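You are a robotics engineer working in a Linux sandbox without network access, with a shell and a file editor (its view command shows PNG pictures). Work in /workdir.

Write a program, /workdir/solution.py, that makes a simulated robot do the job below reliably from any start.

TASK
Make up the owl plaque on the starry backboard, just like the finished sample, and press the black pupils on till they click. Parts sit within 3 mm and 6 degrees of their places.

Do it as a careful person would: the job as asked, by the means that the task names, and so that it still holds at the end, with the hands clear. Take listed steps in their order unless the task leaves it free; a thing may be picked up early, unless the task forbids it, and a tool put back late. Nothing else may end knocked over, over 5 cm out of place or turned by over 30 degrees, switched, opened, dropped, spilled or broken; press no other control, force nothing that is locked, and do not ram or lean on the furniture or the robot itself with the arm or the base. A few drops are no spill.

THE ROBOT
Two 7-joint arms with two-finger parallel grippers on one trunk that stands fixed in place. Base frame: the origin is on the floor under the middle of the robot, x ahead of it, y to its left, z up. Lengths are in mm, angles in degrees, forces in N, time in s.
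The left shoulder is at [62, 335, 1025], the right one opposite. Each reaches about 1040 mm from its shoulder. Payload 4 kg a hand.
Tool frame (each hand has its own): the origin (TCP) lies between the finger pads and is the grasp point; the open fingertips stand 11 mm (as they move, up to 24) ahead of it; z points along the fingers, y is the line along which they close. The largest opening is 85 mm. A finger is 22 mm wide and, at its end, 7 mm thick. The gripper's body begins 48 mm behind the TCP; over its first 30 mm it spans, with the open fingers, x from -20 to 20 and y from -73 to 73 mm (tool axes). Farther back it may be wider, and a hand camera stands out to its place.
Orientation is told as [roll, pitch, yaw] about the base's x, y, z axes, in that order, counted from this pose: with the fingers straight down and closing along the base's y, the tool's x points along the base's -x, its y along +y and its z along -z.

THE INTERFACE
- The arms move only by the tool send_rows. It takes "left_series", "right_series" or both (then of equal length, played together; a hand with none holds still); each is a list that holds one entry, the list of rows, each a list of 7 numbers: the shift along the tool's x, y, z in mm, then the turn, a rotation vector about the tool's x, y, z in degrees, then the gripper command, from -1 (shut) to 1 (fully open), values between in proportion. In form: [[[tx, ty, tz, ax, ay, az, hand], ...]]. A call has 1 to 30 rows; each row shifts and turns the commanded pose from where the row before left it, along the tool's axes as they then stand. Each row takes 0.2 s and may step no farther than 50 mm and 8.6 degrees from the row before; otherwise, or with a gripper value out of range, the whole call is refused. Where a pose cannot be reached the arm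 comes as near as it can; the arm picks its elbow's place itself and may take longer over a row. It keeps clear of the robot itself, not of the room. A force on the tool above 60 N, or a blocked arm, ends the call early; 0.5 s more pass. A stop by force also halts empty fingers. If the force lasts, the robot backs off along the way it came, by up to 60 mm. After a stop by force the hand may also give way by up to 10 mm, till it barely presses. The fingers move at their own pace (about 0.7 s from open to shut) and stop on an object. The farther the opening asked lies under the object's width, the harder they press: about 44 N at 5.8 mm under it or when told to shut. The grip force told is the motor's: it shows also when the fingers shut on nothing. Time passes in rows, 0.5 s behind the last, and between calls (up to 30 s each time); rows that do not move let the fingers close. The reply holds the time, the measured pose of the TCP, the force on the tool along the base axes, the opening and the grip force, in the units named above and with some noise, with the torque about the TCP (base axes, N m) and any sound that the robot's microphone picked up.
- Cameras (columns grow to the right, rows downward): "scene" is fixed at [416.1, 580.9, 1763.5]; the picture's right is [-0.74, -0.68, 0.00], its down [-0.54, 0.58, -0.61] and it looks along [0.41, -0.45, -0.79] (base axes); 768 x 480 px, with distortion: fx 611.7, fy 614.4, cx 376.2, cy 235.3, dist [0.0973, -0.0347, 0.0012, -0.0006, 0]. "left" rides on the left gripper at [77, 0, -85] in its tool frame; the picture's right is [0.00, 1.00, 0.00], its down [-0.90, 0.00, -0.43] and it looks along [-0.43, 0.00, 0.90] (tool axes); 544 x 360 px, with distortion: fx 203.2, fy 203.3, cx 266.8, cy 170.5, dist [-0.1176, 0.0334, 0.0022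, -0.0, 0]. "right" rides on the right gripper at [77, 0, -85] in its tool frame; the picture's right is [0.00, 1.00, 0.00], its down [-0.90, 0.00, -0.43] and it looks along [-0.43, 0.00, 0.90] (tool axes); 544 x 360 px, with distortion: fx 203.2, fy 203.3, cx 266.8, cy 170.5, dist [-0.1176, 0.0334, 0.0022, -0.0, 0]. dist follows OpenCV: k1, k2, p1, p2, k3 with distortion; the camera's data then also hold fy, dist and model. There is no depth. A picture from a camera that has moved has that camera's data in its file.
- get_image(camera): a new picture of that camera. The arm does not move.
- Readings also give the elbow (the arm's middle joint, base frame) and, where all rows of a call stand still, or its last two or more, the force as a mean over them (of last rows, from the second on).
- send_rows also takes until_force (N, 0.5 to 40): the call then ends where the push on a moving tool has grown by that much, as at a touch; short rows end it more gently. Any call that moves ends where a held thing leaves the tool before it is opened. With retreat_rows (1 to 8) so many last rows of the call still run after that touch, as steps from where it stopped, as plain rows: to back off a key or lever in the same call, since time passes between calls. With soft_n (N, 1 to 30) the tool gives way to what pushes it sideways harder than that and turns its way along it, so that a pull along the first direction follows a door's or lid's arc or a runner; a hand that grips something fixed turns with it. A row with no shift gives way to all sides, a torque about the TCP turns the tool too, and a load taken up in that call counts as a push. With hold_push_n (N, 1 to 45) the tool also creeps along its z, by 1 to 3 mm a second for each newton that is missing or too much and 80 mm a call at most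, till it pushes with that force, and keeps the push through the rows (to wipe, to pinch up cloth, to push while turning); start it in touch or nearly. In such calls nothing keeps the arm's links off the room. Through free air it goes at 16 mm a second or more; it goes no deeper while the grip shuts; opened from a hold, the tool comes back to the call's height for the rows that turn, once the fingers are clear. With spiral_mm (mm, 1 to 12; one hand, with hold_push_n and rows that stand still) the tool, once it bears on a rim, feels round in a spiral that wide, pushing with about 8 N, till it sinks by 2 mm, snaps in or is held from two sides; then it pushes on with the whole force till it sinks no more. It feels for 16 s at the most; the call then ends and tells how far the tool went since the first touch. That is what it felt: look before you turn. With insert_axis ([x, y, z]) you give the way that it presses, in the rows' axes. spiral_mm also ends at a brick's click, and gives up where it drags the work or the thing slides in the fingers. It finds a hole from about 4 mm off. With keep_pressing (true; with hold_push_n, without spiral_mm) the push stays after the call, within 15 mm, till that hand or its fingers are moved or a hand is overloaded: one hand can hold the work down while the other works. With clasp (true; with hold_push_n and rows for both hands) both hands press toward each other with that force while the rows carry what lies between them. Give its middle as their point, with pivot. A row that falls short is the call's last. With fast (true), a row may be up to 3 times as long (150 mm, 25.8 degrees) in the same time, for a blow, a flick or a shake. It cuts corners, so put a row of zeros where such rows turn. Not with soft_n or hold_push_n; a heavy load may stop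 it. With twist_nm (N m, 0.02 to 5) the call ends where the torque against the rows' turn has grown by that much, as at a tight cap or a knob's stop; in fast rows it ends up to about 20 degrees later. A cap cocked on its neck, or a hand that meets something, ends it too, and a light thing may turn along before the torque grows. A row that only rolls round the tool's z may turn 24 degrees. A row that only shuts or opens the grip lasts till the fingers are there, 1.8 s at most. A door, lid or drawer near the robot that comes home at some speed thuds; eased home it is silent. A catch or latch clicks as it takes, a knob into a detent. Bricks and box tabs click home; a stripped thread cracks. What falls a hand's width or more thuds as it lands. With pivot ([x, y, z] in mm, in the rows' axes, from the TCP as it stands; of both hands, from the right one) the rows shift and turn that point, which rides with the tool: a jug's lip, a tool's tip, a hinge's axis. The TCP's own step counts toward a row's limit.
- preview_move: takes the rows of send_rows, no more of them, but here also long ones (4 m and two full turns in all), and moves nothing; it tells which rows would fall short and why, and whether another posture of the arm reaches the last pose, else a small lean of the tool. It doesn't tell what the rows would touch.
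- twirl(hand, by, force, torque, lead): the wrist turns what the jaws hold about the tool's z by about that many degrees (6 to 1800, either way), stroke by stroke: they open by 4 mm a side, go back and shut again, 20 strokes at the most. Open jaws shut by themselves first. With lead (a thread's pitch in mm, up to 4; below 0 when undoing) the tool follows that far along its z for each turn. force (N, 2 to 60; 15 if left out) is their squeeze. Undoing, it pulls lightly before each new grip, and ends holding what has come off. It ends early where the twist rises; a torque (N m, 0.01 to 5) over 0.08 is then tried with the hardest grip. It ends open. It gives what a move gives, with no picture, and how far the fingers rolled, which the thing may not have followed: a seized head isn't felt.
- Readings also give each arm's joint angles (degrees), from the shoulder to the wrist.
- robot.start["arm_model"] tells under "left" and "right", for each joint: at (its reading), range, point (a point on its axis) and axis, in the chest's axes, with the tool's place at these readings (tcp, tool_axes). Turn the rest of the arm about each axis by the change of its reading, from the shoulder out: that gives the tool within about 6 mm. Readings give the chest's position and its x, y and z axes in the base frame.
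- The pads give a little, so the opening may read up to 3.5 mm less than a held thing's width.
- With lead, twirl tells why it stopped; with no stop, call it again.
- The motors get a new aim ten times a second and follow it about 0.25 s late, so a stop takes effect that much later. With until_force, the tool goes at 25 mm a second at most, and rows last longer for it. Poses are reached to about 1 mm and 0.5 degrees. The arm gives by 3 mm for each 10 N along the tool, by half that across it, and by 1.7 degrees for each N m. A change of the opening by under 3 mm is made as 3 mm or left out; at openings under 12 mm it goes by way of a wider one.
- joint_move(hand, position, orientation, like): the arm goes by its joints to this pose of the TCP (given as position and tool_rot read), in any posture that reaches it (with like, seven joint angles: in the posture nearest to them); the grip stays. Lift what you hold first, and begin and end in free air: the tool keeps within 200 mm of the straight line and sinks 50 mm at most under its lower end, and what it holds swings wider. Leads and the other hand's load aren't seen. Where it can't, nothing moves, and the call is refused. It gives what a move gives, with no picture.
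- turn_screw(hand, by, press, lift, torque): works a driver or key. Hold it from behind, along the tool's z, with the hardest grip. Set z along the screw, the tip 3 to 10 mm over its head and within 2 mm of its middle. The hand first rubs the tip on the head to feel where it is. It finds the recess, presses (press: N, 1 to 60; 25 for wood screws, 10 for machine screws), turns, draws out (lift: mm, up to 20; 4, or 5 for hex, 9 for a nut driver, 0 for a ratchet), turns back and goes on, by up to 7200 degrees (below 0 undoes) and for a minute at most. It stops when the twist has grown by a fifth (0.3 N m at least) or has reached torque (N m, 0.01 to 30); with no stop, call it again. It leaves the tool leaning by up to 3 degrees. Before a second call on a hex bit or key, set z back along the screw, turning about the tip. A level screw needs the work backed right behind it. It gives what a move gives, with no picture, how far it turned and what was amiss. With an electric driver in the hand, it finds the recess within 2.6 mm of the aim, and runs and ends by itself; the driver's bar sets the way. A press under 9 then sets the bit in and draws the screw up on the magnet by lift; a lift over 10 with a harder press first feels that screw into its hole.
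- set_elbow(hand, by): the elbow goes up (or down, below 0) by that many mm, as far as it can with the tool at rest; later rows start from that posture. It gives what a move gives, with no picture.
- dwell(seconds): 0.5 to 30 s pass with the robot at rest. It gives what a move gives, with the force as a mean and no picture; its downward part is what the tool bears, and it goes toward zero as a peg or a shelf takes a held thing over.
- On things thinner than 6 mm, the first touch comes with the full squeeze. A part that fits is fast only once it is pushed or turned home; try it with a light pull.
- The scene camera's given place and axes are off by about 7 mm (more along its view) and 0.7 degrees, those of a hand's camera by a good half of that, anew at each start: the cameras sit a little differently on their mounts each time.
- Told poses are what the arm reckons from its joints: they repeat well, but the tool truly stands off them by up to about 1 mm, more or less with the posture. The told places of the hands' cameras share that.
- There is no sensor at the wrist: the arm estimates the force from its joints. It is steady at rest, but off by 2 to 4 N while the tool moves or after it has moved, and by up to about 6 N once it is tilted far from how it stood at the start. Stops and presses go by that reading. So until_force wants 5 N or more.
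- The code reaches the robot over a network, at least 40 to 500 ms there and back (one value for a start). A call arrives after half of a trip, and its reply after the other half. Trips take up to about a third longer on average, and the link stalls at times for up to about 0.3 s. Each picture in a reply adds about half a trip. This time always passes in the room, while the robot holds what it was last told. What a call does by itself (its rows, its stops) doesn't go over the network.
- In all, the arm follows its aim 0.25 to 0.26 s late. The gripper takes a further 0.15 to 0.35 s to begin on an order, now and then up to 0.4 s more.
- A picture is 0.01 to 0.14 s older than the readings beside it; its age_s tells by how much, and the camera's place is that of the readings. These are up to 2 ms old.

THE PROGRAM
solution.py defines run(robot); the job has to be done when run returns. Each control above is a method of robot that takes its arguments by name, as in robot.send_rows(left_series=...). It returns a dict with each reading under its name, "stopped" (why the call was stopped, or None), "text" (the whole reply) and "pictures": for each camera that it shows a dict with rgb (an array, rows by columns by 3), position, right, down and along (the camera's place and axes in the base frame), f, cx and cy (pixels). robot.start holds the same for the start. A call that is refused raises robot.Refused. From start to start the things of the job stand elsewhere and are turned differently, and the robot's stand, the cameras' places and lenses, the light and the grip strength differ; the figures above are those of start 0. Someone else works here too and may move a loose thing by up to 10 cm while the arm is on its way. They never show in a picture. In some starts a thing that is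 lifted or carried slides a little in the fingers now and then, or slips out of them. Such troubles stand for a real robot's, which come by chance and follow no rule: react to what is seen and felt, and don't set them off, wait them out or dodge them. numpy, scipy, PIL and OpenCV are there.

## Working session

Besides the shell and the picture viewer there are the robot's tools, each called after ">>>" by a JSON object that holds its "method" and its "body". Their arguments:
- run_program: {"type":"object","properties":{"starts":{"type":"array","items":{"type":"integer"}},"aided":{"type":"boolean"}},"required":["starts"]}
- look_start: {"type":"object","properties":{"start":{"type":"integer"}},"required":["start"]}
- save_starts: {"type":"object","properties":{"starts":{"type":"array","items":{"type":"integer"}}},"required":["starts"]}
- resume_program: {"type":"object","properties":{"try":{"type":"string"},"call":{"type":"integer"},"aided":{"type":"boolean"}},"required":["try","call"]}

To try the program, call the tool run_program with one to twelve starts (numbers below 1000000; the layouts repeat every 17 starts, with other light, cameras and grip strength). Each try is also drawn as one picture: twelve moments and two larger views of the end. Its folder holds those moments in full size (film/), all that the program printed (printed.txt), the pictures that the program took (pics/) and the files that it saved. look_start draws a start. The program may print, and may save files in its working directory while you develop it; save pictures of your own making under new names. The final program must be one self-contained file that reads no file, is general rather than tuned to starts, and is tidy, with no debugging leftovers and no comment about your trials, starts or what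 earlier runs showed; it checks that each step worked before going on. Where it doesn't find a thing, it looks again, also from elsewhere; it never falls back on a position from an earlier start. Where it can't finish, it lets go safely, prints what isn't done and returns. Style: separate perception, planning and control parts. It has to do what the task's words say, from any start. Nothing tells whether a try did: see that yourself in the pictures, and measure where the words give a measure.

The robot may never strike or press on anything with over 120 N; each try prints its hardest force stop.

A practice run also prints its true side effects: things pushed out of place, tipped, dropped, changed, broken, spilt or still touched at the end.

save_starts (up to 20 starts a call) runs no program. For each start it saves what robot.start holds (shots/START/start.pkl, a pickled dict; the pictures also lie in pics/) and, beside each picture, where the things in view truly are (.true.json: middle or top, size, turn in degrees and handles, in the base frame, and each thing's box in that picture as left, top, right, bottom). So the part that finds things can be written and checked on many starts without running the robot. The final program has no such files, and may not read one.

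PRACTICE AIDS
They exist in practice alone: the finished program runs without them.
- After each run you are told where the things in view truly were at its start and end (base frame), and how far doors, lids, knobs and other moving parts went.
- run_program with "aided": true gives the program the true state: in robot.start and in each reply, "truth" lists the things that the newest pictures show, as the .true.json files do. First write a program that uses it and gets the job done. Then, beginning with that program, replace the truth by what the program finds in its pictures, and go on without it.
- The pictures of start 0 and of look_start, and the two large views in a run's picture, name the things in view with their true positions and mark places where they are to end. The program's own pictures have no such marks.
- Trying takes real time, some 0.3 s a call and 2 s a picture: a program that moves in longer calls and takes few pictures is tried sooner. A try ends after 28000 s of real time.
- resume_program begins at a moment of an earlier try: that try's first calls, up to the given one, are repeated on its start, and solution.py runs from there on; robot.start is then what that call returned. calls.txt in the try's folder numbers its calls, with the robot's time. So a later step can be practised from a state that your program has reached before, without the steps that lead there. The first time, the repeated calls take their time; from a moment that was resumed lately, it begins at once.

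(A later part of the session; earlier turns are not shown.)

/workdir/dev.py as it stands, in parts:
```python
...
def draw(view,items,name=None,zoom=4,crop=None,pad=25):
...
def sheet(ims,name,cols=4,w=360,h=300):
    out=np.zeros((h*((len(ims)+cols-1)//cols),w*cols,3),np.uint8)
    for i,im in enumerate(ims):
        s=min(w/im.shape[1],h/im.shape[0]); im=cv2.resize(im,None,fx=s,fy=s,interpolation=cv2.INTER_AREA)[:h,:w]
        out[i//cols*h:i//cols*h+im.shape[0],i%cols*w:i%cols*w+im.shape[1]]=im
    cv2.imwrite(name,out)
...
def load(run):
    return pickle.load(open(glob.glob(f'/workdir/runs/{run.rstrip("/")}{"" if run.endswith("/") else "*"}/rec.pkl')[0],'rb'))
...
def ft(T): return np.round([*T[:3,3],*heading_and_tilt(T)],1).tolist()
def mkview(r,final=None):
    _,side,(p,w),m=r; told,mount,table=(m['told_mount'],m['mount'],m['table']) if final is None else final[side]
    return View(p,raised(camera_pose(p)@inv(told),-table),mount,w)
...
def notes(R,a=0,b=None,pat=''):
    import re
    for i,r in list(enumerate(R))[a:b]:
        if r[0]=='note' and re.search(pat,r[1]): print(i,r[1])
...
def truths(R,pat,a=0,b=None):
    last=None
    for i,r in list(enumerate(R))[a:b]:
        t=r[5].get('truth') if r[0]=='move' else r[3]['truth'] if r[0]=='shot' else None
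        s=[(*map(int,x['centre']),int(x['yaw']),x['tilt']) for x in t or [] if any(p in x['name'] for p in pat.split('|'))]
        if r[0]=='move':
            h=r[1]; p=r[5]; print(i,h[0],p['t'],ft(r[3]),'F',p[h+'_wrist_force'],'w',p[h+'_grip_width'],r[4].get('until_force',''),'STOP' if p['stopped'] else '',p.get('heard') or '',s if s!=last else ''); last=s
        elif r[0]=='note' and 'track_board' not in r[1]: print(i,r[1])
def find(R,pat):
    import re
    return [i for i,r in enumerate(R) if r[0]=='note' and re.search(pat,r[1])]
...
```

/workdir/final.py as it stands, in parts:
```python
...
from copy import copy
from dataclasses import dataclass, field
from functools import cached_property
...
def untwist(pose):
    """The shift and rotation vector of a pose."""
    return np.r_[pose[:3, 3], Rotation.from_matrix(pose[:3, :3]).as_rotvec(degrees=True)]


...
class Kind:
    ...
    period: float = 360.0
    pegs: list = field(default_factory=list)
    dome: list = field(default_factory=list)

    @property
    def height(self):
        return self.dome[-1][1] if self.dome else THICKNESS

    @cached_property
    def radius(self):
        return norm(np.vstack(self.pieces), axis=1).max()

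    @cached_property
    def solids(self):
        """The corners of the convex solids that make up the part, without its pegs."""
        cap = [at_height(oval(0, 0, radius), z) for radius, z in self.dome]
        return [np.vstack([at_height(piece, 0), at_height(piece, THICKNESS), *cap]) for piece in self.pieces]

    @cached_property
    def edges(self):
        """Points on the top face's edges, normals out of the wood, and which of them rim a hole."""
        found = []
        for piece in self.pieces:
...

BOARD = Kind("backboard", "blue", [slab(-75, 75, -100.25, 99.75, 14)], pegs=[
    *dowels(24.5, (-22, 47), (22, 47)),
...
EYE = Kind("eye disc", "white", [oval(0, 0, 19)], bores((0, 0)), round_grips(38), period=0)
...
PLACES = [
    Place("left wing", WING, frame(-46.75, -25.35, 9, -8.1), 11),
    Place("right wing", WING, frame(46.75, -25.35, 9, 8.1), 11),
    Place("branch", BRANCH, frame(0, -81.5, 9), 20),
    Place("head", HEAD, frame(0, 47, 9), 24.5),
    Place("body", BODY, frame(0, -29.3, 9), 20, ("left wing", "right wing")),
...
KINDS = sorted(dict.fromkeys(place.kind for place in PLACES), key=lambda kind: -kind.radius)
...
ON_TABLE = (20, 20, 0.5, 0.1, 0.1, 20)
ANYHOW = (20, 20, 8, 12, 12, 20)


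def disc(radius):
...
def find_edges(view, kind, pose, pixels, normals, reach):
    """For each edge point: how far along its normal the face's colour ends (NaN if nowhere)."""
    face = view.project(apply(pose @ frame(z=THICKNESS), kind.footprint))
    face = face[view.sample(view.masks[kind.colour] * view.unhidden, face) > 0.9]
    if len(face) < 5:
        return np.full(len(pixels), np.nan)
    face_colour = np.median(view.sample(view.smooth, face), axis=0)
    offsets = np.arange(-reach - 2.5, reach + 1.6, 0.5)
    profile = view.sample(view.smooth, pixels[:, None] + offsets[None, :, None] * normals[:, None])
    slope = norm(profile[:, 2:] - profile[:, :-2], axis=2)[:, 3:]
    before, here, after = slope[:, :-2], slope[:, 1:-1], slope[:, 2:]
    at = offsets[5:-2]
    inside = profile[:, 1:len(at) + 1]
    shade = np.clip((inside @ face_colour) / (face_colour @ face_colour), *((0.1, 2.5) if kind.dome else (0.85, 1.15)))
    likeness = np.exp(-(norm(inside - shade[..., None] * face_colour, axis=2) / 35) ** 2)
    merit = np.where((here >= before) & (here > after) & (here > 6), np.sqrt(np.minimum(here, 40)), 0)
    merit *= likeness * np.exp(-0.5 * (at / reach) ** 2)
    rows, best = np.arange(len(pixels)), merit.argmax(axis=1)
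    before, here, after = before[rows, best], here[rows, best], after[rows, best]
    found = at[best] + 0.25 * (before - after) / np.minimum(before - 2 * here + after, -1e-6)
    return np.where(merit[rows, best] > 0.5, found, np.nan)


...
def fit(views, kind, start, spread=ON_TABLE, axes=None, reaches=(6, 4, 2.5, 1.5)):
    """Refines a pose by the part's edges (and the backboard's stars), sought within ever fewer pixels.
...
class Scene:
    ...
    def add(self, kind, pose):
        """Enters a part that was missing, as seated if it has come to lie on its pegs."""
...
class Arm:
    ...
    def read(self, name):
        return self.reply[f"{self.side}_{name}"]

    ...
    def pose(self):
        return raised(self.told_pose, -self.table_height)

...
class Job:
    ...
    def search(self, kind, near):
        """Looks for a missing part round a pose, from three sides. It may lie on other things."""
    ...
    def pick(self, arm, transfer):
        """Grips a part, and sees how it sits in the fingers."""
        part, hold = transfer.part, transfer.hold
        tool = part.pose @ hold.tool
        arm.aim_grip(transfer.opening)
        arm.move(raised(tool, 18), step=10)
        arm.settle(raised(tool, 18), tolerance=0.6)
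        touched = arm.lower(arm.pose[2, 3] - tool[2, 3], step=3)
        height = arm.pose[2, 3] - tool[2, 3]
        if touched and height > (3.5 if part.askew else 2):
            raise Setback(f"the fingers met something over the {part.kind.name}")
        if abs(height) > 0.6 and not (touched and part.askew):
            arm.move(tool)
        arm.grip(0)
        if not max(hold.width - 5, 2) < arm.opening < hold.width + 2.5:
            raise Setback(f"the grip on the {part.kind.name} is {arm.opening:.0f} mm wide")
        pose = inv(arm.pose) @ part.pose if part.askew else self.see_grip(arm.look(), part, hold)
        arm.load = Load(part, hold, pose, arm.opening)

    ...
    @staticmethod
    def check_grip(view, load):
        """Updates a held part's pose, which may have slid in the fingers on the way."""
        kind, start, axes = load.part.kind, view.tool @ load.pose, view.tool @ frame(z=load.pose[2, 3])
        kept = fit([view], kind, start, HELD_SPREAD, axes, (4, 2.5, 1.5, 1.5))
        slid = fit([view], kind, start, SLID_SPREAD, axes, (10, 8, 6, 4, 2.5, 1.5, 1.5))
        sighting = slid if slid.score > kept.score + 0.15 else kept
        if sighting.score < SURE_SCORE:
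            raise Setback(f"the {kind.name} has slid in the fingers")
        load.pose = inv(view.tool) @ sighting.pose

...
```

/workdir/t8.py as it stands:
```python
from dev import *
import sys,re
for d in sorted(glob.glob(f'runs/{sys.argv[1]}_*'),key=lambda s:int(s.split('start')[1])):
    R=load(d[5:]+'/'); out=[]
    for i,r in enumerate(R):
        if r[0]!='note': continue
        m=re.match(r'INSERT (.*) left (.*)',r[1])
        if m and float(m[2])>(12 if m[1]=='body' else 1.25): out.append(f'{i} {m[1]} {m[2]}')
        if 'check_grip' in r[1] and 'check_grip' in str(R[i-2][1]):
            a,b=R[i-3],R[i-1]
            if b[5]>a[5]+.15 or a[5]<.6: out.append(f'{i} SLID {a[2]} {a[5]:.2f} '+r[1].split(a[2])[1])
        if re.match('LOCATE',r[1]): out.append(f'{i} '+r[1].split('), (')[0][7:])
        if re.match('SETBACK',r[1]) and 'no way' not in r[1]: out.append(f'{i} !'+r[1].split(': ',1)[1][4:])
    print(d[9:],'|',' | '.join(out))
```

```bash
cd /workdir && cat > t11.py <<'E'
from dev import *
import sys,re
P={p.name:p for p in PLACES}
for d in sorted(glob.glob(f'runs/{sys.argv[1]}_*'),key=lambda s:int(s.split('start')[1])):
    R=load(d[5:]+'/')
    for i in find(R,'^INSERT'):
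        m=re.match(r'INSERT (.*) left (.*)',R[i][1]); pl=P[m[1]]
        if not re.search(sys.argv[2],m[1]): continue
        j=i
        while not(R[j][0]=='shot' and 'line_up' in R[j][3]['by']): j-=1
        f=[x for x in R[j:j+8] if x[0]=='fit']; s=f[1] if f[1][5]>f[0][5]+.15 else f[0]; v=mkview(R[j]); held=inv(v.tool)@s[4]; B=f[2][4]
        mv=[x for x in R[j:i] if x[0]=='move' and x[4]]; G=B@pl.pose; Rz=G[:3,:3]
        o=[]
        for x in mv:
            e=(inv(G)@x[3]@held)[:3,3]; o.append('%s:%s F%.0f%s%s'%(x[4].get('until_force'),np.round(Rz@e,1).tolist(),x[5][x[1]+'_wrist_force'][2],'' if x[5]['stopped'] else ' nostop','*' if x[5].get('heard') else ''))
        print(d[9:],i,m[1],mv[0][1][0],'t%.0f'%ft(mv[0][3])[4],' '.join(o))
E
python3 t11.py 012 'pupil'; python3 t11.py 012 'beak'
```

```text
start1 516 left pupil l t8 6:[0.3, -0.8, 0.8] F2 14:[0.1, -0.8, -0.6] F1*
start1 555 right pupil r t16 6:[0.0, 0.2, 4.4] F0 14:[0.2, 0.3, 0.1] F1*
start2 509 left pupil l t0 6:[0.3, -0.5, 6.1] F2 14:[1.7, -1.0, 3.5] F0 20:[0.4, 0.1, 0.8] F1 26:[0.8, 0.0, -1.0] F1 32:[0.7, -0.1, -0.9] F0
start2 575 right pupil r t-8 6:[0.1, -0.1, 2.2] F-1 14:[-0.4, 0.1, 0.8] F-0*
start3 723 left pupil l t0 6:[-0.4, -0.2, 1.4] F2 14:[-0.7, 0.1, 0.3] F3*
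start3 757 right pupil r t8 6:[0.0, 0.4, 1.3] F1 14:[0.1, -0.3, 0.3] F1*
start4 539 right pupil r t8 6:[0.5, 0.4, 2.0] F2 14:[0.5, 0.3, 0.7] F2*
start5 527 left pupil l t1 6:[0.6, 0.4, 6.4] F1 14:[1.1, -0.0, 5.9] F1
start5 543 left pupil l t0 6:[-0.4, 0.5, 6.1] F0 14:[-0.2, 0.8, 1.7] F4 20:[-0.1, 0.7, -0.1] F3*
start5 576 right pupil r t0 6:[-0.4, -0.3, 1.8] F1 14:[-0.7, -0.6, 0.4] F1*
start7 543 left pupil l t0 6:[0.3, 0.3, 0.4] F-2*
start7 616 right pupil r t-0 6:[-0.3, -0.3, 2.0] F-0 14:[0.0, -0.4, 0.8] F-0*
start10 547 left pupil l t8 6:[0.6, -0.2, 6.4] F-1 14:[1.0, -0.1, 6.5] F-1
start10 560 left pupil l t8 6:[0.2, -0.1, 6.3] F-2 14:[0.7, -0.5, 6.2] F-1
start10 573 left pupil l t8 6:[0.6, -0.1, 6.5] F-1 14:[0.5, -0.1, 6.5] F-0
start10 625 left pupil l t8 6:[0.6, 0.6, 4.3] F-1 14:[0.5, 0.9, 0.2] F-1*
start10 657 right pupil r t8 6:[0.1, -0.7, 1.6] F-1 14:[-0.1, -1.0, 0.3] F-1*
start11 504 left pupil r t-0 6:[0.2, 0.2, 1.6] F1 14:[0.3, -0.0, 0.3] F1*
start11 542 right pupil l t8 6:[0.4, 0.0, 6.4] F-2 14:[2.7, -1.9, 3.6] F-0 20:[4.6, -2.9, 1.3] F2 26:[6.1, -4.9, -0.7] F1 32:[6.7, -5.5, -0.7] F4
start12 592 left pupil l t-0 6:[0.2, 0.1, 2.3] F1 nostop 14:[0.3, 0.1, 1.9] F2 nostop 20:[0.2, 0.1, 1.9] F3 nostop 26:[0.2, 0.1, 1.9] F3 nostop 32:[0.2, 0.1, 1.9] F4 nostop
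start12 681 right pupil l t8 6:[0.7, -0.2, 2.0] F2 14:[0.6, -0.2, 1.1] F1*
start14 427 left pupil l t8 6:[-0.1, 0.6, 1.3] F1 14:[-0.7, 0.7, 0.1] F2*
start15 479 left pupil l t8 6:[-0.1, 0.7, 1.6] F2 14:[0.1, 0.9, 0.2] F2*
start15 515 right pupil r t8 6:[0.3, 0.0, 1.1] F1 14:[0.6, -0.1, 0.1] F1*
start1 361 beak r t16 6:[0.4, -0.6, 2.5] F0 nostop
start2 378 beak l t0 6:[-0.6, 0.1, 9.4] F1 12:[-0.3, 0.2, 3.6] F0 nostop
start3 578 beak r t1 6:[-0.6, 0.4, 3.3] F1 nostop
start4 374 beak r t8 6:[0.4, 0.0, 4.3] F2 nostop
start5 384 beak r t0 6:[0.6, -0.2, 9.7] F0 12:[0.6, 0.1, 1.6] F0 nostop
start7 427 beak r t9 6:[0.3, 0.6, 1.5] F2 nostop
start9 372 beak r t16 6:[-0.1, 0.7, 1.5] F1 nostop
start10 445 beak r t16 6:[-0.8, 0.2, 0.3] F1
start11 379 beak r t16 6:[-0.8, 0.5, 4.0] F1 nostop
start12 407 beak l t0 6:[0.4, 0.9, 1.4] F0 nostop
start14 321 beak r t16 6:[0.3, -0.3, -0.2] F-0
start15 352 beak r t30 6:[0.0, 0.1, 2.7] F-0 nostop
```

```bash
cd /workdir && cat > t12.py <<'E'
from dev import *
import sys,re
P={p.name:p for p in PLACES}
rows=[]
for d in sorted(glob.glob(f'runs/{sys.argv[1]}_*'),key=lambda s:int(s.split('start')[1])):
    R=load(d[5:]+'/')
    for i in find(R,'^INSERT'):
        m=re.match(r'INSERT (.*) left (.*)',R[i][1]); pl=P[m[1]]
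        j=i
        while not(R[j][0]=='shot' and 'line_up' in R[j][3]['by']): j-=1
        f=[x for x in R[j:j+8] if x[0]=='fit']; s=f[1] if f[1][5]>f[0][5]+.15 else f[0]; v=mkview(R[j]); held=inv(v.tool)@s[4]; B=f[2][4]
        mv=[x for x in R[j:i] if x[0]=='move']; k=[n for n,x in enumerate(mv) if x[4]][0]; G=B@pl.pose; Rz=G[:3,:3]
        path=[R[j][3]['pose']]+[x[3] for x in mv[:k+1]]
        E=[Rz@(inv(G)@T@held)[:3,3]-[0,0,pl.peg_length] for T in path]
        rows.append((mv[k][1],k,E))
for side in('left','right'):
    X=[r for r in rows if r[0]==side]; print(side,len(X),'nudges',np.bincount([r[1] for r in X]))
    print(' first err',np.round(np.std([r[2][0][:2] for r in X],0),2),'pre',np.round(np.std([r[2][-2] for r in X],0),2),'mean z',np.mean([r[2][-2][2] for r in X]).round(2))
    S=[r for r in X if r[2][-1][2]>-3]; D=np.array([r[2][-1][:2]-r[2][-2][:2] for r in S]); print(' stuck',len(S),'drift',D.mean(0).round(2),D.std(0).round(2))
for r in rows[::7]: print(r[0][0],[np.round(e,1).tolist() for e in r[2]])
E
python3 t12.py 012; python3 -c "
from dev import *
R=load('012_start2/'); truths(R,'pupil',500,548)"
```

```text
left 92 nudges [ 0 34 12 22  8 11  3  2]
 first err [1.02 0.79] pre [0.23 0.23 0.41] mean z 2.53
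 stuck 34 drift [-0.02  0.09] [0.46 0.41]
right 62 nudges [ 0 14 20 10  7  6  0  2  3]
 first err [1.15 1.  ] pre [0.33 0.36 0.47] mean z 2.45
 stuck 4 drift [-0.1   0.21] [0.14 0.45]
l [[0.0, 0.2, 4.2], [0.4, 0.2, 2.3], [-0.4, -0.3, 2.8], [0.0, -0.1, 2.9], [0.1, 0.8, -11.4]]
r [[0.1, 1.3, 5.3], [0.8, -0.9, 2.0], [-0.4, -0.5, 3.6], [1.0, 0.4, 2.0], [-0.4, -0.7, 2.1], [0.6, -0.8, 3.2], [0.4, -0.6, -8.5]]
l [[-1.2, 0.1, 4.6], [0.2, -0.3, 2.7], [-0.2, 0.5, 2.7], [-0.3, -0.3, 3.1], [-0.1, -0.9, -19.8]]
r [[-0.8, -1.2, 3.6], [0.3, 0.4, 2.6], [0.0, 0.5, 2.5], [0.1, -0.7, 2.5], [-0.5, -0.0, 2.5], [0.3, -0.3, 2.5], [0.2, 0.3, -1.5]]
l [[-2.0, -0.8, 4.6], [-0.1, -0.1, 2.8], [-0.6, -0.4, -1.7]]
l [[-0.6, 0.6, 4.6], [0.2, -0.7, 2.8], [0.2, 0.3, 3.4], [0.5, 0.4, -0.6]]
l [[1.8, 0.4, 6.2], [-0.5, -0.3, 1.6], [0.0, 1.4, 2.8], [-0.0, -0.5, 2.4], [-0.4, 0.1, 3.0], [0.6, -0.1, -11.6]]
r [[-1.3, 1.7, 5.1], [0.5, -0.0, 3.0], [0.5, -0.1, 2.2], [-0.1, 0.8, 2.6], [-0.2, 0.7, 2.7], [0.3, 0.8, 1.9], [0.4, 0.0, -6.7]]
l [[0.3, -0.4, 6.0], [-0.2, -0.0, 2.2], [-0.3, -0.1, -19.6]]
l [[-0.6, 1.1, 6.0], [0.4, 0.2, 2.2], [0.6, 0.3, 2.7], [-0.4, -0.1, 2.9], [-0.8, 0.6, -2.5]]
r [[-1.9, 0.0, 4.7], [0.3, 0.3, 2.5], [-0.0, -0.7, 2.8], [-0.2, 0.6, 2.0], [0.1, -0.3, 2.9], [0.6, 0.2, -23.9]]
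r [[0.8, -2.6, 5.4], [-0.1, 0.4, 3.1], [-0.1, -0.0, 2.2], [-0.3, -0.3, -4.5]]
l [[0.2, 0.2, 5.5], [-0.9, 0.1, 2.9], [0.5, 0.3, 1.7], [0.5, -0.4, 3.1], [-0.4, -0.2, 2.9], [-0.3, 0.2, -9.8]]
l [[-0.1, 1.2, 6.1], [0.0, -0.0, 2.7], [0.6, -0.0, -19.6]]
r [[0.1, 0.4, 5.3], [-0.5, -0.2, 2.1], [-0.7, 0.5, 2.2], [-0.8, 0.2, -10.7]]
r [[-0.1, -1.2, 4.9], [-0.0, 0.3, 3.2], [0.1, -0.7, -4.9]]
l [[0.3, 0.0, 5.2], [0.1, 0.0, 2.4], [-0.3, 1.4, -1.3]]
l [[-3.4, 0.5, 3.3], [-0.6, 0.4, 3.0], [0.4, -0.1, 2.3], [0.4, 0.0, -0.1]]
l [[-0.2, 0.5, 5.8], [0.1, 0.3, 2.3], [-0.2, -0.3, 2.5], [-0.0, 0.3, 2.4], [0.2, 0.2, -8.7]]
r [[-0.9, -0.5, 5.4], [-0.5, 0.3, 2.0], [0.4, 0.1, 2.9], [0.4, -0.1, 2.9], [0.1, -0.3, -10.9]]
l [[0.2, -0.9, 4.4], [0.4, -0.8, 2.0], [-0.0, 0.3, 3.4], [-0.2, 0.8, -16.0]]
r [[1.2, -0.1, 5.5], [-0.1, -0.6, 2.9], [-0.4, 0.3, 1.8], [0.3, 0.2, 3.2], [0.5, -0.3, -11.3]]
501 l 598.3 [564.2, -0.6, 61.2, -28.7, 0.3] F [-0.7, 0.6, 0.8] w 17.6    [(564, 0, 802, -41, 1), (641, -253, 766, -139, 0)]
502 l 599.5 [563.3, -0.1, 61.6, -28.2, 0.5] F [0.2, 1.0, 0.9] w 17.6    [(563, 0, 803, -40, 1), (641, -253, 766, -139, 0)]
503 l 600.8 [563.9, -1.1, 61.7, -28.7, 0.3] F [0.8, 0.8, -0.9] w 17.6    [(564, -1, 803, -41, 1), (641, -253, 766, -139, 0)]
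504 l 602.7 [564.1, -1.3, 58.7, -28.7, 0.3] F [-0.3, 1.2, 1.9] w 17.6 6 STOP  [(564, -1, 800, -41, 1), (641, -253, 766, -139, 0)]
505 l 605.2 [565.4, -1.7, 56.1, -28.7, 0.7] F [0.2, 1.1, 0.0] w 17.6 14 STOP  [(566, -2, 798, -51, 23), (641, -253, 766, -139, 0)]
506 l 607.9 [564.4, -0.7, 53.4, -28.7, -0.0] F [-0.6, 2.4, 1.1] w 17.2 20 STOP  [(565, -1, 796, -52, 24), (641, -253, 766, -139, 0)]
507 l 611.0 [564.6, -0.8, 51.6, -28.7, 0.3] F [-0.6, 1.4, 0.8] w 17.2 26 STOP  [(564, 0, 796, -52, 22), (641, -253, 766, -139, 0)]
508 l 614.3 [564.5, -0.8, 51.7, -28.7, 0.5] F [0.1, 1.1, 0.4] w 17.2 32 STOP  
509 INSERT left pupil left 1.3
510 l 615.7 [564.4, -1.2, 51.3, -28.7, 0.4] F [-0.8, 0.2, 0.6] w 24.0    [(563, 1, 795, -24, 0), (641, -253, 766, -139, 0)]
511 l 617.4 [564.2, -0.6, 70.8, -28.7, 0.5] F [0.4, 0.8, -0.8] w 24.0    
512 l 619.2 [564.2, -0.2, 105.7, -28.7, 0.4] F [0.0, 0.6, -0.5] w 85.1    
517   fit verify pupil 1.00 d=[-0.02, 0.14, 1.02, 0.37, 0.11, 0.03]
518 SEATED left pupil [-0.1, 0.0, 1.0, 0.2, 0.3, 75.0]
519 l 624.4 [380.4, 479.2, 291.9, -0.2, 0.0] F [0.5, 0.0, -0.1] w 85.1    
520 r 629.0 [561.6, 1.0, 119.8, 1.9, 0.0] F [-2.7, -0.4, -1.1] w 84.7    
525   fit verify pupil 1.00 d=[-0.01, -0.16, 0.2, -0.2, 0.18, 0.0]
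526 SEATED left pupil [0.0, -0.0, 1.2, -0.1, 0.4, 75.0]
527 r 631.4 [561.6, 1.0, 119.9, 1.9, 0.0] F [-2.8, -0.4, -1.2] w 0.0    
528 r 633.4 [562.9, 0.7, 72.0, 1.9, 0.0] F [-2.9, -1.0, -2.5] w 0.0    
529 r 634.6 [563.0, 0.8, 72.3, 1.9, 0.0] F [-2.9, -1.0, -2.4] w 0.0    
530 r 635.9 [561.3, 1.0, 72.5, 1.9, 0.0] F [-0.6, -1.3, -1.4] w 0.0    
531 r 637.1 [562.8, 0.8, 72.3, 1.9, 0.0] F [-0.8, -1.5, -1.4] w 0.0    
532 r 639.4 [563.2, 1.4, 65.5, 1.9, 0.0] F [-2.5, -1.8, -0.1] w 0.0 6 STOP  
533 r 641.6 [562.9, 1.3, 64.5, 1.9, 0.0] F [-2.2, -1.1, 0.0] w 0.0 14 STOP snap [(563, 1, 794, -24, 0), (641, -253, 766, -139, 0)]
534 r 643.0 [563.0, 1.0, 73.3, 1.9, 0.0] F [-0.7, -0.1, -0.7] w 0.0    
535 r 644.5 [563.0, 0.8, 73.1, 1.9, -0.2] F [-2.9, -0.8, -2.0] w 7.9    
536 r 646.2 [562.9, 1.0, 93.7, 1.9, -0.2] F [-0.7, -1.4, -1.1] w 7.9    
537 r 648.0 [562.8, 0.7, 128.4, 1.9, -0.1] F [-1.8, -0.8, -0.3] w 85.1    
542   fit verify pupil 1.00 d=[0.01, -0.11, -0.47, -0.11, 0.16, -0.0]
543 SEATED left pupil [0.1, -0.1, 0.7, -0.2, 0.4, 75.0]
544 PUSHED left pupil
545 PLAN right pupil right at [640.3, -253.5, 0.0, -3.9] w18 head/tilt [131.0, -8.0] cost 2.2 stop None
546 r 654.1 [637.6, -250.9, 82.8, 130.8, -8.1] F [-1.0, -1.0, -0.4] w 85.1    
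```

```bash
cd /workdir && python3 t9.py 012 | grep -v pupil | awk '{$1=$1};1' | cut -c1-170; python3 -c "
from dev import *
R=load('012_start11/'); notes(R,540,640,'LOCATE|SETB|SEAT|verify'); 
ims=[]
for i,r in enumerate(R):
    if i>540 and r[0]=='shot' and 'search' in r[3]['by']: ims.append(cv2.resize(r[2][0]['rgb'][:,:,::-1],None,fx=1,fy=1))
print(len(ims)); sheet(ims[:6],'v/a.png',3,544,360)"
```

```text
start2 471 right eye disc r ok n 5 pre [ 0.3 -0.3] contact [0.2 0.3] h -1.5 end [ 0.5 -0.1] z board -0.2 [-44.2, -0.2]
start3 82 left wing l ok n 1 pre [-0.2 -0.3] contact [-1.1 0.1] h -2.8 end [ 0.4 -0.2] z board 0.4 [-8.2, 0.3]
start3 117 right wing l ok n 5 pre [-0.4 -0.1] contact [-0.4 -0. ] h -1.5 end [ 0.4 -0.2] z board 0.2 [8.4, 0.8]
start3 308 body l ok n 1 pre [-0.1 -0.1] contact [-0.6 -0.4] h -1.7 end [-0.4 -0.1] z board -0.2 [2.0, 0.8]
start3 398 heart l MISS n 5 pre [ 0. -0.4] contact [ 0.4 -0.4] h -0.5 end [0.2 0.4] z board 0.1 [-29.7, -0.2]
start3 412 heart l MISS n 1 pre [ 0.2 -0.2] contact [0.3 0.1] h -0.8 end [0.2 0.5] z board 0.3 [-29.7, 0.1]
start3 425 heart l MISS n 1 pre [ 0.2 -0. ] contact [ 0.6 -0.1] h -0.8 end [ 0.9 -0.6] z board 0.3 [-29.7, 0.2]
start3 456 heart l MISS n 1 pre [-0.2 0.1] contact [-1.1 0.1] h -2.4 end [-0.2 0. ] z board 0.3 [-30.1, 0.0]
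start3 472 heart l MISS n 3 pre [0.2 0.2] contact [-0. 0.1] h -1.0 end [0.1 0.4] z board 0.2 [-30.1, 0.3]
start3 487 heart l MISS n 2 pre [0.2 0.3] contact [0.5 0.4] h -0.6 end [0.7 0.4] z board 0.1 [-30.4, 0.3]
start3 523 heart l ok n 1 pre [0.2 0.1] contact [-0.6 0.3] h -2.3 end [-0.2 0.4] z board 0.4 [-29.5, 0.1]
start5 115 right wing l MISS n 1 pre [ 0.1 -0.2] contact [ 0.4 -0.3] h 0.2 end [ 0.6 -0.8] z board 0.1 [8.6, 0.7]
start5 134 right wing l ok n 7 pre [-0.4 0.2] contact [-0.8 0.4] h -1.2 end [ 0.2 -0.1] z board 0.0 [8.6, 1.0]
start5 326 heart l ok n 3 pre [0.4 0.1] contact [-0.5 0.8] h -1.3 end [0.2 0.2] z board 0.3 [-32.4, 0.7]
start5 471 right eye disc l ok n 3 pre [-0.4 -0.1] contact [-0.8 0.6] h -2.5 end [-0.1 -0.1] z board 0.1 [-43.8, 0.3]
start9 136 right wing l MISS n 6 pre [ 0.1 -0.1] contact [ 0.5 -0.6] h -0.2 end [ 0.2 -0.4] z board 0.8 [10.3, 24.5]
start9 151 right wing l ok n 3 pre [-0.2 0.3] contact [-1. 0.2] h -2.5 end [-1. 0.1] z board 0.4 [10.3, 25.3]
start9 255 body l MISS n 1 pre [0.1 0.3] contact [0.3 0. ] h 0.2 end [0.4 0.4] z board 0.4 [2.3, 16.4]
start10 138 right wing r ok n 2 pre [-0.1 -0.3] contact [-0.1 -0.7] h -2.1 end [ 0.7 -0.4] z board 0.1 [12.0, -1.0]
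start10 234 body l ok n 1 pre [-0.1 -0.1] contact [0.4 0.7] h -2.1 end [-0.4 -0.1] z board 0.3 [3.7, -0.6]
start10 363 heart l MISS n 3 pre [-0.3 -0.3] contact [ 0.3 -0.7] h 0.1 end [-0.6 0.5] z board 0.1 [-28.5, 0.4]
start10 379 heart l MISS n 3 pre [ 0.4 -0.1] contact [ 0.5 -0.2] h 0.1 end [ 0.2 -0.9] z board -0.0 [-28.2, 0.9]
start11 81 left wing l ok n 1 pre [-0.2 0.1] contact [-0.4 0.8] h -1.8 end [-0.2 0.3] z board 0.3 [-9.5, 0.0]
start11 112 right wing l ok n 1 pre [0.1 0.1] contact [-0.2 0.7] h -2.1 end [-0.2 0. ] z board 0.0 [6.2, 8.2]
start11 212 body l MISS n 3 pre [-0.2 -0.1] contact [-0.2 -0.6] h 0.0 end [ 0.3 -0.7] z board 0.3 [-1.4, 0.1]
start11 227 body l MISS n 3 pre [-0. 0.1] contact [-0. -0.3] h 0.3 end [ 0.4 -0.5] z board 0.2 [-1.9, 0.0]
start11 240 body l ok n 1 pre [0.1 0. ] contact [-0.3 1.4] h -1.3 end [ 0.2 -0.3] z board 0.2 [-1.4, 0.0]
154 [0.11038961 0.24675325 0.35361585 0.53094167] [0.33386502 0.51792836 1.08981875]
550   fit verify pupil 0.00 d=[-0.0, -0.0, -0.0, -0.0, -0.0, -0.0]
551 SETBACK in verify: the right pupil is not seen on its pegs
561 LOCATE pupil near [641.9, -109.7, 27.0, -31.8]: []
570 LOCATE pupil near [594.3, -85.5, 0.1, -92.3]: [([454.6, -2.6, 19.1, 6.0], 43, 0.53)]
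576 SETBACK in approach: the pupil is not where it was seen
585 LOCATE pupil near [454.6, -2.6, 19.1, 6.0]: [([533.0, -114.2, 12.5, -5.8], 7, 0.42), ([532.0, -35.8, 17.4, -17.8], 10, 0.39)]
594 LOCATE pupil near [593.5, -86.7, 0.1, -92.2]: []
621 SETBACK in plan: there is no way to take the pupil
622 SETBACK in plan: there is no way to take the pupil
623 SETBACK in plan: there is no way to take the pupil
624 SETBACK in plan: there is no way to take the pupil
625 SETBACK in plan: there is no way to take the pupil
626 SETBACK in plan: there is no way to take the pupil
12
```

View /workdir/v/a.png

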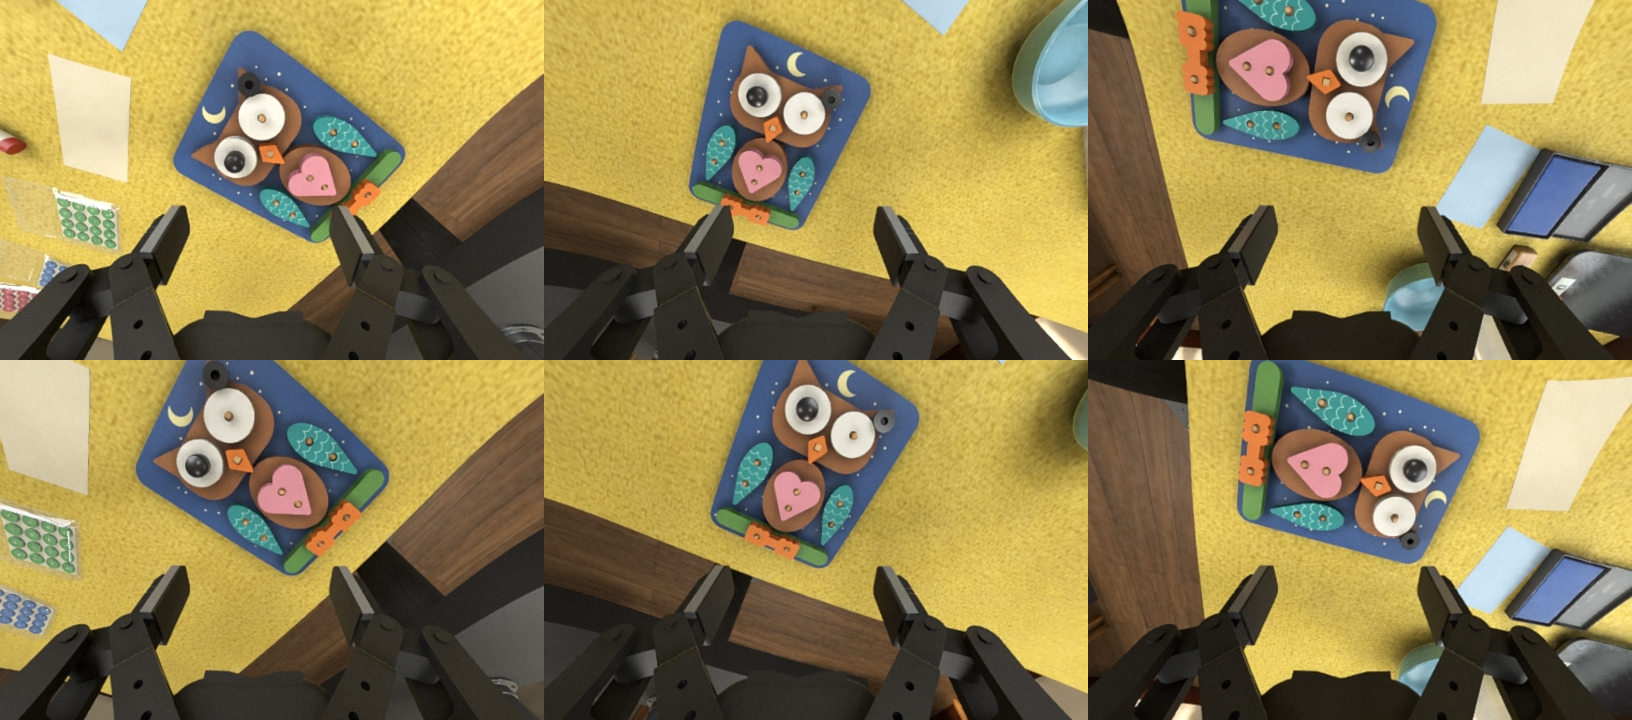

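```bash
cd /workdir && cat > t13.py <<'E'
from dev import *
import sys,re
from dataclasses import replace
P={p.name:p for p in PLACES}; PL={k:replace(k,holes=[]) for k in KINDS}
res={}
for d in sorted(glob.glob(f'runs/{sys.argv[1]}_*'),key=lambda s:int(s.split('start')[1])):
    R=load(d[5:]+'/'); done=set()
    for i in find(R,'^SEATED'):
        name=R[i][1][7:].split(' [')[0]; pl=P[name]
        if name in done: continue
        done.add(name); j=i
        while R[j][0]!='shot': j-=1
        v=mkview(R[j]); B=[x for x in R[j:i] if x[0]=='fit' and x[2]=='backboard'][-1][4]
        for tag,k in(('holes',pl.kind),('plug',PL[pl.kind])):
            s=fit([v],k,B@pl.pose,(0.4,0.4,4,1.5,1.5,2)); o=untwist(inv(B@pl.pose)@s.pose)
            res.setdefault((pl.kind.name,tag),[]).append([s.score,norm(o[:2]),o[2],norm(o[3:5]),abs(o[5])])
for k,v in res.items():
    v=np.array(v); print(k,len(v),'score min %.2f med %.2f'%(v[:,0].min(),np.median(v[:,0])),'xy max %.1f'%v[:,1].max(),'z',np.percentile(v[:,2],[0,50,100]).round(1),'lean',np.percentile(v[:,3],[50,100]).round(1),'yaw %.1f'%v[:,4].max())
E
python3 t13.py 012; python3 - <<'E'
import os; os.chdir('/workdir')
from dev import *
ims=[]
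for s in (1,2,3,4,5,7,9,10,11,12,14,15):
    R=load(f'012_start{s}/'); shot=None
    for i,r in enumerate(R):
        if r[0]=='shot': shot=r
        if r[0]=='fit' and r[1] in('see_grip','check_grip') and r[5]<.68 and r[2]=='eye disc' and r[6][0]!=(4, 0.3, 2, 0.5, 6, 1):
            im=draw(mkview(shot),[(EYE,r[4])],zoom=4,pad=14); cv2.putText(im,'%d/%d %s %.2f'%(s,i,r[1],r[5]),(4,24),0,.8,(255,255,255),2); ims.append(im)
print(len(ims)); sheet(ims[:8],'v/a.png',4,380,340)
E
```

```text
('wing', 'holes') 24 score min 0.87 med 0.96 xy max 0.7 z [-0.8  0.5  1.7] lean [0.8 1.5] yaw 0.7
('wing', 'plug') 24 score min 0.98 med 1.00 xy max 0.5 z [-1.1  0.2  1. ] lean [0.5 1. ] yaw 0.6
('branch', 'holes') 12 score min 0.71 med 0.84 xy max 0.6 z [-0.7  0.8  2.4] lean [0.7 1.6] yaw 0.4
('branch', 'plug') 12 score min 0.96 med 0.99 xy max 0.5 z [-1.3 -0.   0.9] lean [0.6 1. ] yaw 0.4
('head', 'holes') 12 score min 0.79 med 0.85 xy max 0.7 z [-1.1  0.8  2.5] lean [0.7 1. ] yaw 0.6
('head', 'plug') 12 score min 0.97 med 0.99 xy max 0.8 z [-0.4  0.5  1.2] lean [0.3 0.7] yaw 0.5
('body', 'holes') 12 score min 0.67 med 0.79 xy max 0.8 z [-0.5  0.9  1.3] lean [1.4 3.5] yaw 2.0
('body', 'plug') 12 score min 0.99 med 1.00 xy max 0.6 z [-0.5  0.4  1.2] lean [0.3 0.6] yaw 2.2
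('feet', 'holes') 12 score min 0.87 med 0.97 xy max 0.6 z [-0.5  0.4  1.5] lean [0.5 1. ] yaw 0.9
('feet', 'plug') 12 score min 0.95 med 1.00 xy max 0.6 z [-0.6  0.   0.8] lean [0.4 0.6] yaw 1.0
('heart', 'holes') 10 score min 0.99 med 1.00 xy max 0.5 z [-0.3  1.   1.7] lean [0.7 1.1] yaw 1.4
('heart', 'plug') 10 score min 0.95 med 1.00 xy max 0.5 z [-0.6  0.3  1.4] lean [0.7 1.2] yaw 1.6
('beak', 'holes') 12 score min 0.81 med 0.93 xy max 0.8 z [-1.8  0.1  1.4] lean [1.2 1.8] yaw 2.5
('beak', 'plug') 12 score min 0.99 med 1.00 xy max 0.9 z [-1.   0.8  5.3] lean [0.9 1.5] yaw 2.7
('eye disc', 'holes') 24 score min 0.82 med 0.93 xy max 0.6 z [-0.9  1.   2.2] lean [0.5 1.4] yaw 0.0
('eye disc', 'plug') 24 score min 0.85 med 0.99 xy max 0.7 z [-1.4  0.4  2.2] lean [0.6 1.2] yaw 0.0
('pupil', 'holes') 19 score min 1.00 med 1.00 xy max 0.3 z [-0.5  0.6  1.9] lean [0.6 1.3] yaw 0.1
('pupil', 'plug') 19 score min 1.00 med 1.00 xy max 0.3 z [-0.5  0.6  1.9] lean [0.6 1.3] yaw 0.1
3
```

View /workdir/v/a.png

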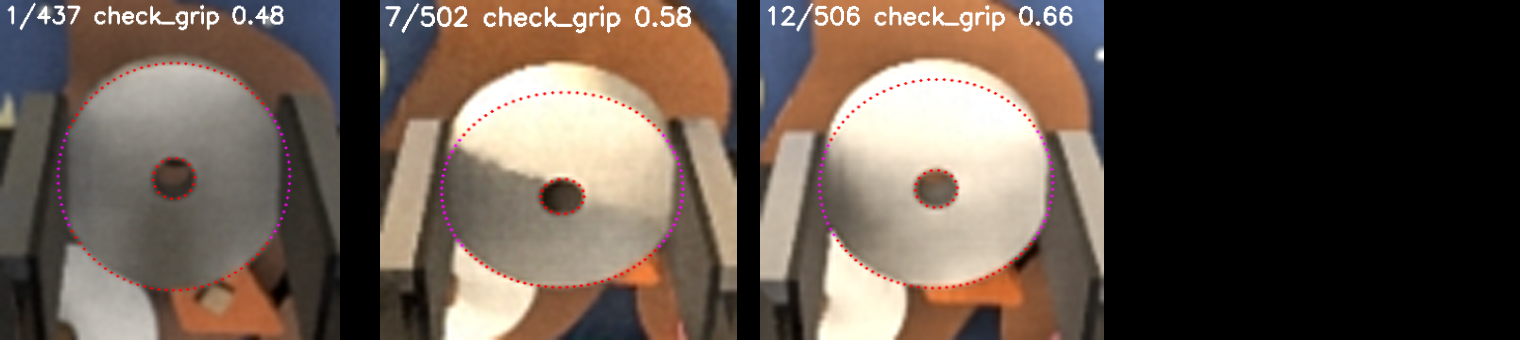

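```bash
cd /workdir && cp -r src src_v2 && python3 - <<'E'
import re
def sub(f,a,b,n=1):
    s=open(f).read(); assert s.count(a)>=1,(f,a); assert n==0 or s.count(a)==n,(f,a,s.count(a)); open(f,'w').write(s.replace(a,b))
A,B,C,D,J=[f'src/{x}.py' for x in('a_models','b_perception','c_planning','d_control','e_job')]
sub(A,"import dataclass, field","import dataclass, field, replace")
sub(A,'''    @cached_property
    def solids(self):''','''    @cached_property
    def plugged(self):
        """The part as it looks on its pegs, which hide the holes."""
        return replace(self, holes=[])

    @cached_property
    def solids(self):''')
sub(B,"ANYHOW = (20, 20, 8, 12, 12, 20)\n","ANYHOW = (20, 20, 8, 12, 12, 20)\nSHADING = {\"black\": (0.1, 2.5), \"white\": (0.6, 1.6)}\n")
sub(B,"""    shade = np.clip((inside @ face_colour) / (face_colour @ face_colour), *((0.1, 2.5) if kind.dome else (0.85, 1.15)))
""","""    shade = np.clip((inside @ face_colour) / (face_colour @ face_colour), *SHADING.get(kind.colour, (0.85, 1.15)))
""")
E
cat > t14.py <<'E'
from dev import *
out=[]
for s in (1,2,3,4,5,7,9,10,11,12,14,15):
    R=load(f'012_start{s}/'); shot=None
    for i,r in enumerate(R):
        if r[0]=='shot': shot=r
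        if r[0]=='fit' and r[1] in('see_grip','check_grip') and r[2]=='eye disc' and r[6][0]!=(4, 0.3, 2, 0.5, 6, 1):
            f=fit([mkview(shot)],EYE,r[3],*r[6],**r[7]); out.append([r[5],f.score,norm(f.pose[:3,3]-r[4][:3,3])])
print(np.percentile(out,[0,10,50,90,100],axis=0).round(2))
E
python3 t14.py; cat mock.py | head -120
```

```text
[[0.48 0.71 0.  ]
 [0.76 0.82 0.  ]
 [0.92 0.95 0.01]
 [1.   1.   0.04]
 [1.   1.   0.08]]
"""A crude stand-in for the robot, only to exercise the program's logic."""
import sys,pickle,glob,json,time,os
src=open('/workdir/solution.py').read(); G={'__name__':'sol'}
import types; M=types.ModuleType('sol'); sys.modules['sol']=M; exec(compile(src,'solution.py','exec'),M.__dict__); globals().update({k:v for k,v in M.__dict__.items() if not k.startswith('__')})
COL={'backboard':(45,70,140),'branch':(85,140,65),'body':(165,105,70),'head':(150,95,62),'wing':(45,150,145),'feet':(220,100,35),'beak':(220,100,35),'heart':(225,130,150),'eye disc':(235,232,225),'pupil':(25,25,30)}
class Mock:
    class Refused(Exception): pass
    def __init__(s,start,events=''):
        s.start=st=pickle.load(open(f'/workdir/shots/{start}/start.pkl','rb')); s.t=0; s.rng=np.random.default_rng(start); s.events=events.split(',')
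        T={}
        for f in glob.glob(f'/workdir/shots/{start}/pics/*.true.json'):
            d=json.load(open(f)); d=d if isinstance(d,list) else d.get('things',list(d.values())[0])
            for x in d: T[(x['name'],tuple(x['centre']))]=x
        s.parts=[]
        for (n,c),x in T.items():
            if 'sample' in n or 'bag' in n or 'gift' in n: continue
            for k in KINDS+[BOARD]:
                if k.name in n: s.parts.append([k,frame(c[0],c[1],0,x['yaw'])])
        s.board=[p for p in s.parts if p[0] is BOARD][0]; s.tool={}; s.mount={}; s.open={}; s.held={}; s.carried=0; s.snapped=[]
        for h in('left','right'):
            a=Arm(s,h); s.tool[h]=a.pose; s.mount[h]=a.mount; s.open[h]=85.; s.held[h]=None
        s.reach={h:Arm(s,h).reach for h in s.tool}; s.npick=0
    def reply(s,stopped=None,**k):
        r=dict(stopped=stopped,t=round(s.t,1),text='',**k)
        for h,T in s.tool.items():
            r[h+'_position']=list(T[:3,3]+[0,0,760]); r[h+'_tool_rot']=list(Rotation.from_matrix(T[:3,:3]*[-1,1,-1]).as_euler('xyz',degrees=True)); r[h+'_grip_width']=s.open[h]
            r[h+'_joint angles']=[0]*6+[s.reach[h].winding(T)*(-1 if h=='left' else 1)]; r[h+'_wrist_force']=[0,0,0]
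        return r
    def relief(s,skip,pegs=True):
        sc=Scene(); sc.loose=[Part(k if pegs else Kind(k.name,k.colour,k.pieces,dome=k.dome),p[1]) for p in s.parts for k in [p[0]] if p is not skip]; return sc.relief(0)
    def floor(s,p,T):
        for pl in PLACES:
            if pl.kind is p[0] and gap(s.board[1]@pl.pose,T)<1.2: return pl.pose[2,3],True
        return s.relief(p).at(apply(T,p[0].footprint)).max(),False
    def drop(s,h,tumble=False):
        p=s.held[h][0]; s.held[h]=None; z,seat=s.floor(p,p[1]); T=levelled(p[1],z)
        if z>0 and not seat:
            from scipy.optimize import linprog
            f=p[0].footprint; hh=s.relief(p).at(apply(T,f)); r=linprog([1,0,0],-np.c_[np.ones(len(f)),f[:,:2]],-hh,bounds=[(0,None),(-.6,.6),(-.6,.6)]).x
            T=levelled(T,r[0])@twist([0,0,0,np.degrees(np.arctan(r[2])),-np.degrees(np.arctan(r[1])),0])
        p[1]=T
        if tumble: print('  MOCK drop',p[0].name,np.round(T[:3,3],1),round(yaw_of(T)),'lean %.0f'%lean_of(T))
    def send_rows(s,until_force=None,**k):
        h='left' if 'left_series' in k else 'right'; rows=k[h+'_series'][0]; heard=None; assert len(rows)<=30
        for r in rows:
            assert norm(r[:3])<=50 and norm(r[3:6])<=8.6,r
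            s.t+=.2; T=s.tool[h]@twist(r[:6]); want=(r[6]+1)*42.5
            if s.held[h] and want>s.open[h]: s.drop(h)
            if not s.held[h]:
                was,s.open[h]=s.open[h],want
                if want<1:
                    for p in s.parts:
                        if p[0] is BOARD: continue
                        c=apply(inv(T)@p[1],np.vstack([np.vstack([p[0].footprint,p[0].edges[0]*[1,1,0]])+[0,0,z] for z in(3,6,9)])); c=c[(abs(c[:,0])<11)&(abs(c[:,1])<was/2+1)&(c[:,2]<fingertip(was)+1)&(c[:,2]>-10)]
                        if len(c)>3:
                            p[1]=T@frame(y=-(c[:,1].max()+c[:,1].min())/2)@inv(T)@p[1]; s.open[h]=np.ptp(c[:,1]); s.held[h]=(p,inv(T)@p[1]); s.npick+=1; s.carried=0; break
            if s.held[h]:
                p,H=s.held[h]; P=T@H; s.carried+=gap(T,s.tool[h]); ev=lambda n:f'{n}{s.npick}' in s.events and not s.events.remove(f'{n}{s.npick}')
                if s.carried>60 and ev('slip') or gap(P,s.board[1])<75 and ev('onboard'):
                    p[1]=P@frame(yaw=25); s.drop(h,True); s.open[h]=0; s.tool[h]=T; return s.reply('the held thing left the tool')
                if s.carried>60 and ev('slide'): H=twist([2.5,0,1,0,3,0])@H; s.held[h]=(p,H); P=T@H; print('  MOCK slide',p[0].name)
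                if until_force:
                    z,seat=s.floor(p,P)
                    if P[2,3]<z:
                        s.tool[h]=raised(T,z-P[2,3]); p[1]=s.tool[h]@H
                        if seat and p[0] is PUPIL and until_force>12 and id(p) not in s.snapped and not 'nosnap' in s.events: s.snapped.append(id(p)); heard='snap'
                        return s.reply('force',heard=heard)
                p[1]=P
            elif until_force:
                d=intrusion(s.relief(None),T,hand_cloud(s.open[h]))
                if d>0: s.tool[h]=raised(T,d); return s.reply('force',heard='snap' if until_force>12 else None)
            s.tool[h]=T
        return s.reply()
    def get_image(s,camera):
        h=camera; p=dict(s.start['pictures'][h]); C=s.tool[h]@s.mount[h]; v=View(p,s.tool[h],s.mount[h],s.open[h]); Z=3
        im=np.zeros((360*Z,544*Z,3),np.uint8); im[:]=(90,60,40)
        def poly(P,c,convex=False):
            if (apply(inv(C),P)[:,2]<5).any(): return
            uv=v.project(P); uv=hull(uv) if convex else uv; cv2.fillPoly(im,[np.int32(((uv+.5)*Z-.5)*16)],tuple(map(float,c)),cv2.LINE_8,4)
        for x in range(380,1100,30):
            for y in range(-750,750,30): poly(at_height(slab(x,x+30,y,y+30)[::4],0) if 0 else np.array([[x,y,0],[x+30,y,0],[x+30,y+30,0],[x,y+30,0]],float),(205,185,75))
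        def dense(o): c=np.vstack([o,o[:1]]); return np.vstack([np.linspace(a,b,1+int(norm(b-a)/5),endpoint=False) for a,b in zip(c,c[1:])])
        for k,T in sorted(s.parts,key=lambda p:p[1][2,3]):
            c=np.array(COL[k.name])
            for o in k.solids: poly(apply(T,o),c*.6,True)
            if k.dome: continue
            for o in k.pieces: poly(apply(T,at_height(dense(o),9)),c)
            for o in k.holes: poly(apply(T,at_height(o,9)),c*.35)
            if k is BOARD:
                for x,y,_ in STARS: poly(apply(T,at_height(oval(x,y,1.1,count=12),9)),(250,250,245))
            for o,top in k.pegs: poly(apply(T,np.vstack([at_height(o,9),at_height(o,top)])),(190,150,110),True)
        im=cv2.resize(im,(544,360),interpolation=cv2.INTER_AREA); im[v.shadow_of(hand_solids(s.open[h]),s.tool[h])>0]=(45,45,42)
        im=np.uint8(np.clip(cv2.GaussianBlur(im,(0,0),.6)+s.rng.normal(0,2,im.shape),0,255))
        p.update(rgb=im,position=C[:3,3]+[0,0,760],right=C[:3,0],down=C[:3,1],along=C[:3,2]); s.n=getattr(s,'n',0)+1
        if f'move{s.npick}' in s.events and s.tool[h][2,3]<100:
            q=min((q for q in s.parts if q[0] is not BOARD),key=lambda q:gap(q[1],s.tool[h]))
            if q[1][2,3]==0 and gap(q[1],s.tool[h])<20: s.events.remove(f'move{s.npick}'); q[1]=frame(45,30)@q[1]; print('  MOCK move',q[0].name)
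        if f'board{s.npick}' in s.events:
            s.events.remove(f'board{s.npick}'); D=frame(20,30)@s.board[1]@frame(yaw=10)@inv(s.board[1]); print('  MOCK board')
            for q in s.parts:
                if q is s.board or 8<q[1][2,3]<28 and not any(x and x[0] is q for x in s.held.values()): q[1]=D@q[1]
        return s.reply(pictures={h:p})
if __name__=='__main__':
    os.makedirs('/workdir/runs/mock',exist_ok=True); os.chdir('/workdir/runs/mock')
    m=Mock(int(sys.argv[1]),sys.argv[2] if len(sys.argv)>2 else ''); print(len(m.parts),'things'); M.run(m)
```

```bash
cd /workdir && python3 t8.py 012 | tr '|' '\n' | grep -E 'near|^start' | cut -c1-120
```

```text
start1 
start2 
start3 
 181 head near [521.7, -51.8, 0.0, 86.4]: [([538.6, -81.5, 28.2, 65.1], 24, 0.96 
 210 head near [551.4, -146.7, 0.0, 36.9]: [([555.4, -115.0, 13.8, 43.6], 17, 0.99 
 283 body near [568.5, 85.2, 0.0, 4.4]: [([604.1, 179.2, -0.5, -4.8], 1, 0.97 
 501 heart near [584.9, 176.4, 0.0, 120.4]: [([585.7, 117.8, -1.3, 112.8], 3, 0.98 
start4 
start5 
start7 
 209 head near [576.9, -37.2, 0.0, -127.7]: [([581.1, -74.8, -0.5, -136.9], 1, 0.96 
 232 head near [578.4, -56.2, 0.0, -132.0]: [([579.6, -74.3, -0.6, -137.7], 1, 0.97 
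 381 heart near [489.6, 93.4, 0.0, -96.5]: [([488.3, 92.6, 18.7, -96.7], 3, 0.96 
 575 pupil near [549.8, -257.0, 0.0, 0.2]: [([544.6, -196.4, 1.1, 2.9], 10, 0.61
start9 
 312 feet near [614.7, -465.4, 0.0, 117.5]: [([639.6, -390.7, -0.5, 156.0], 6, 0.99 
start10 
start11 
 561 pupil near [641.9, -109.7, 27.0, -31.8]: [] 
 570 pupil near [594.3, -85.5, 0.1, -92.3]: [([454.6, -2.6, 19.1, 6.0], 43, 0.53)] 
 585 pupil near [454.6, -2.6, 19.1, 6.0]: [([533.0, -114.2, 12.5, -5.8], 7, 0.42 
 594 pupil near [593.5, -86.7, 0.1, -92.2]: []
start12 
start14 
 102 pupil near [598.5, 43.6, 0.0, 0.1]: [([669.1, 84.4, 0.2, -2.3], 7, 0.98
start15 
 370 eye disc near [633.7, -135.6, 0.0, 0.1]: [([585.2, -221.5, -1.7, 0.1], 1, 1.0
```

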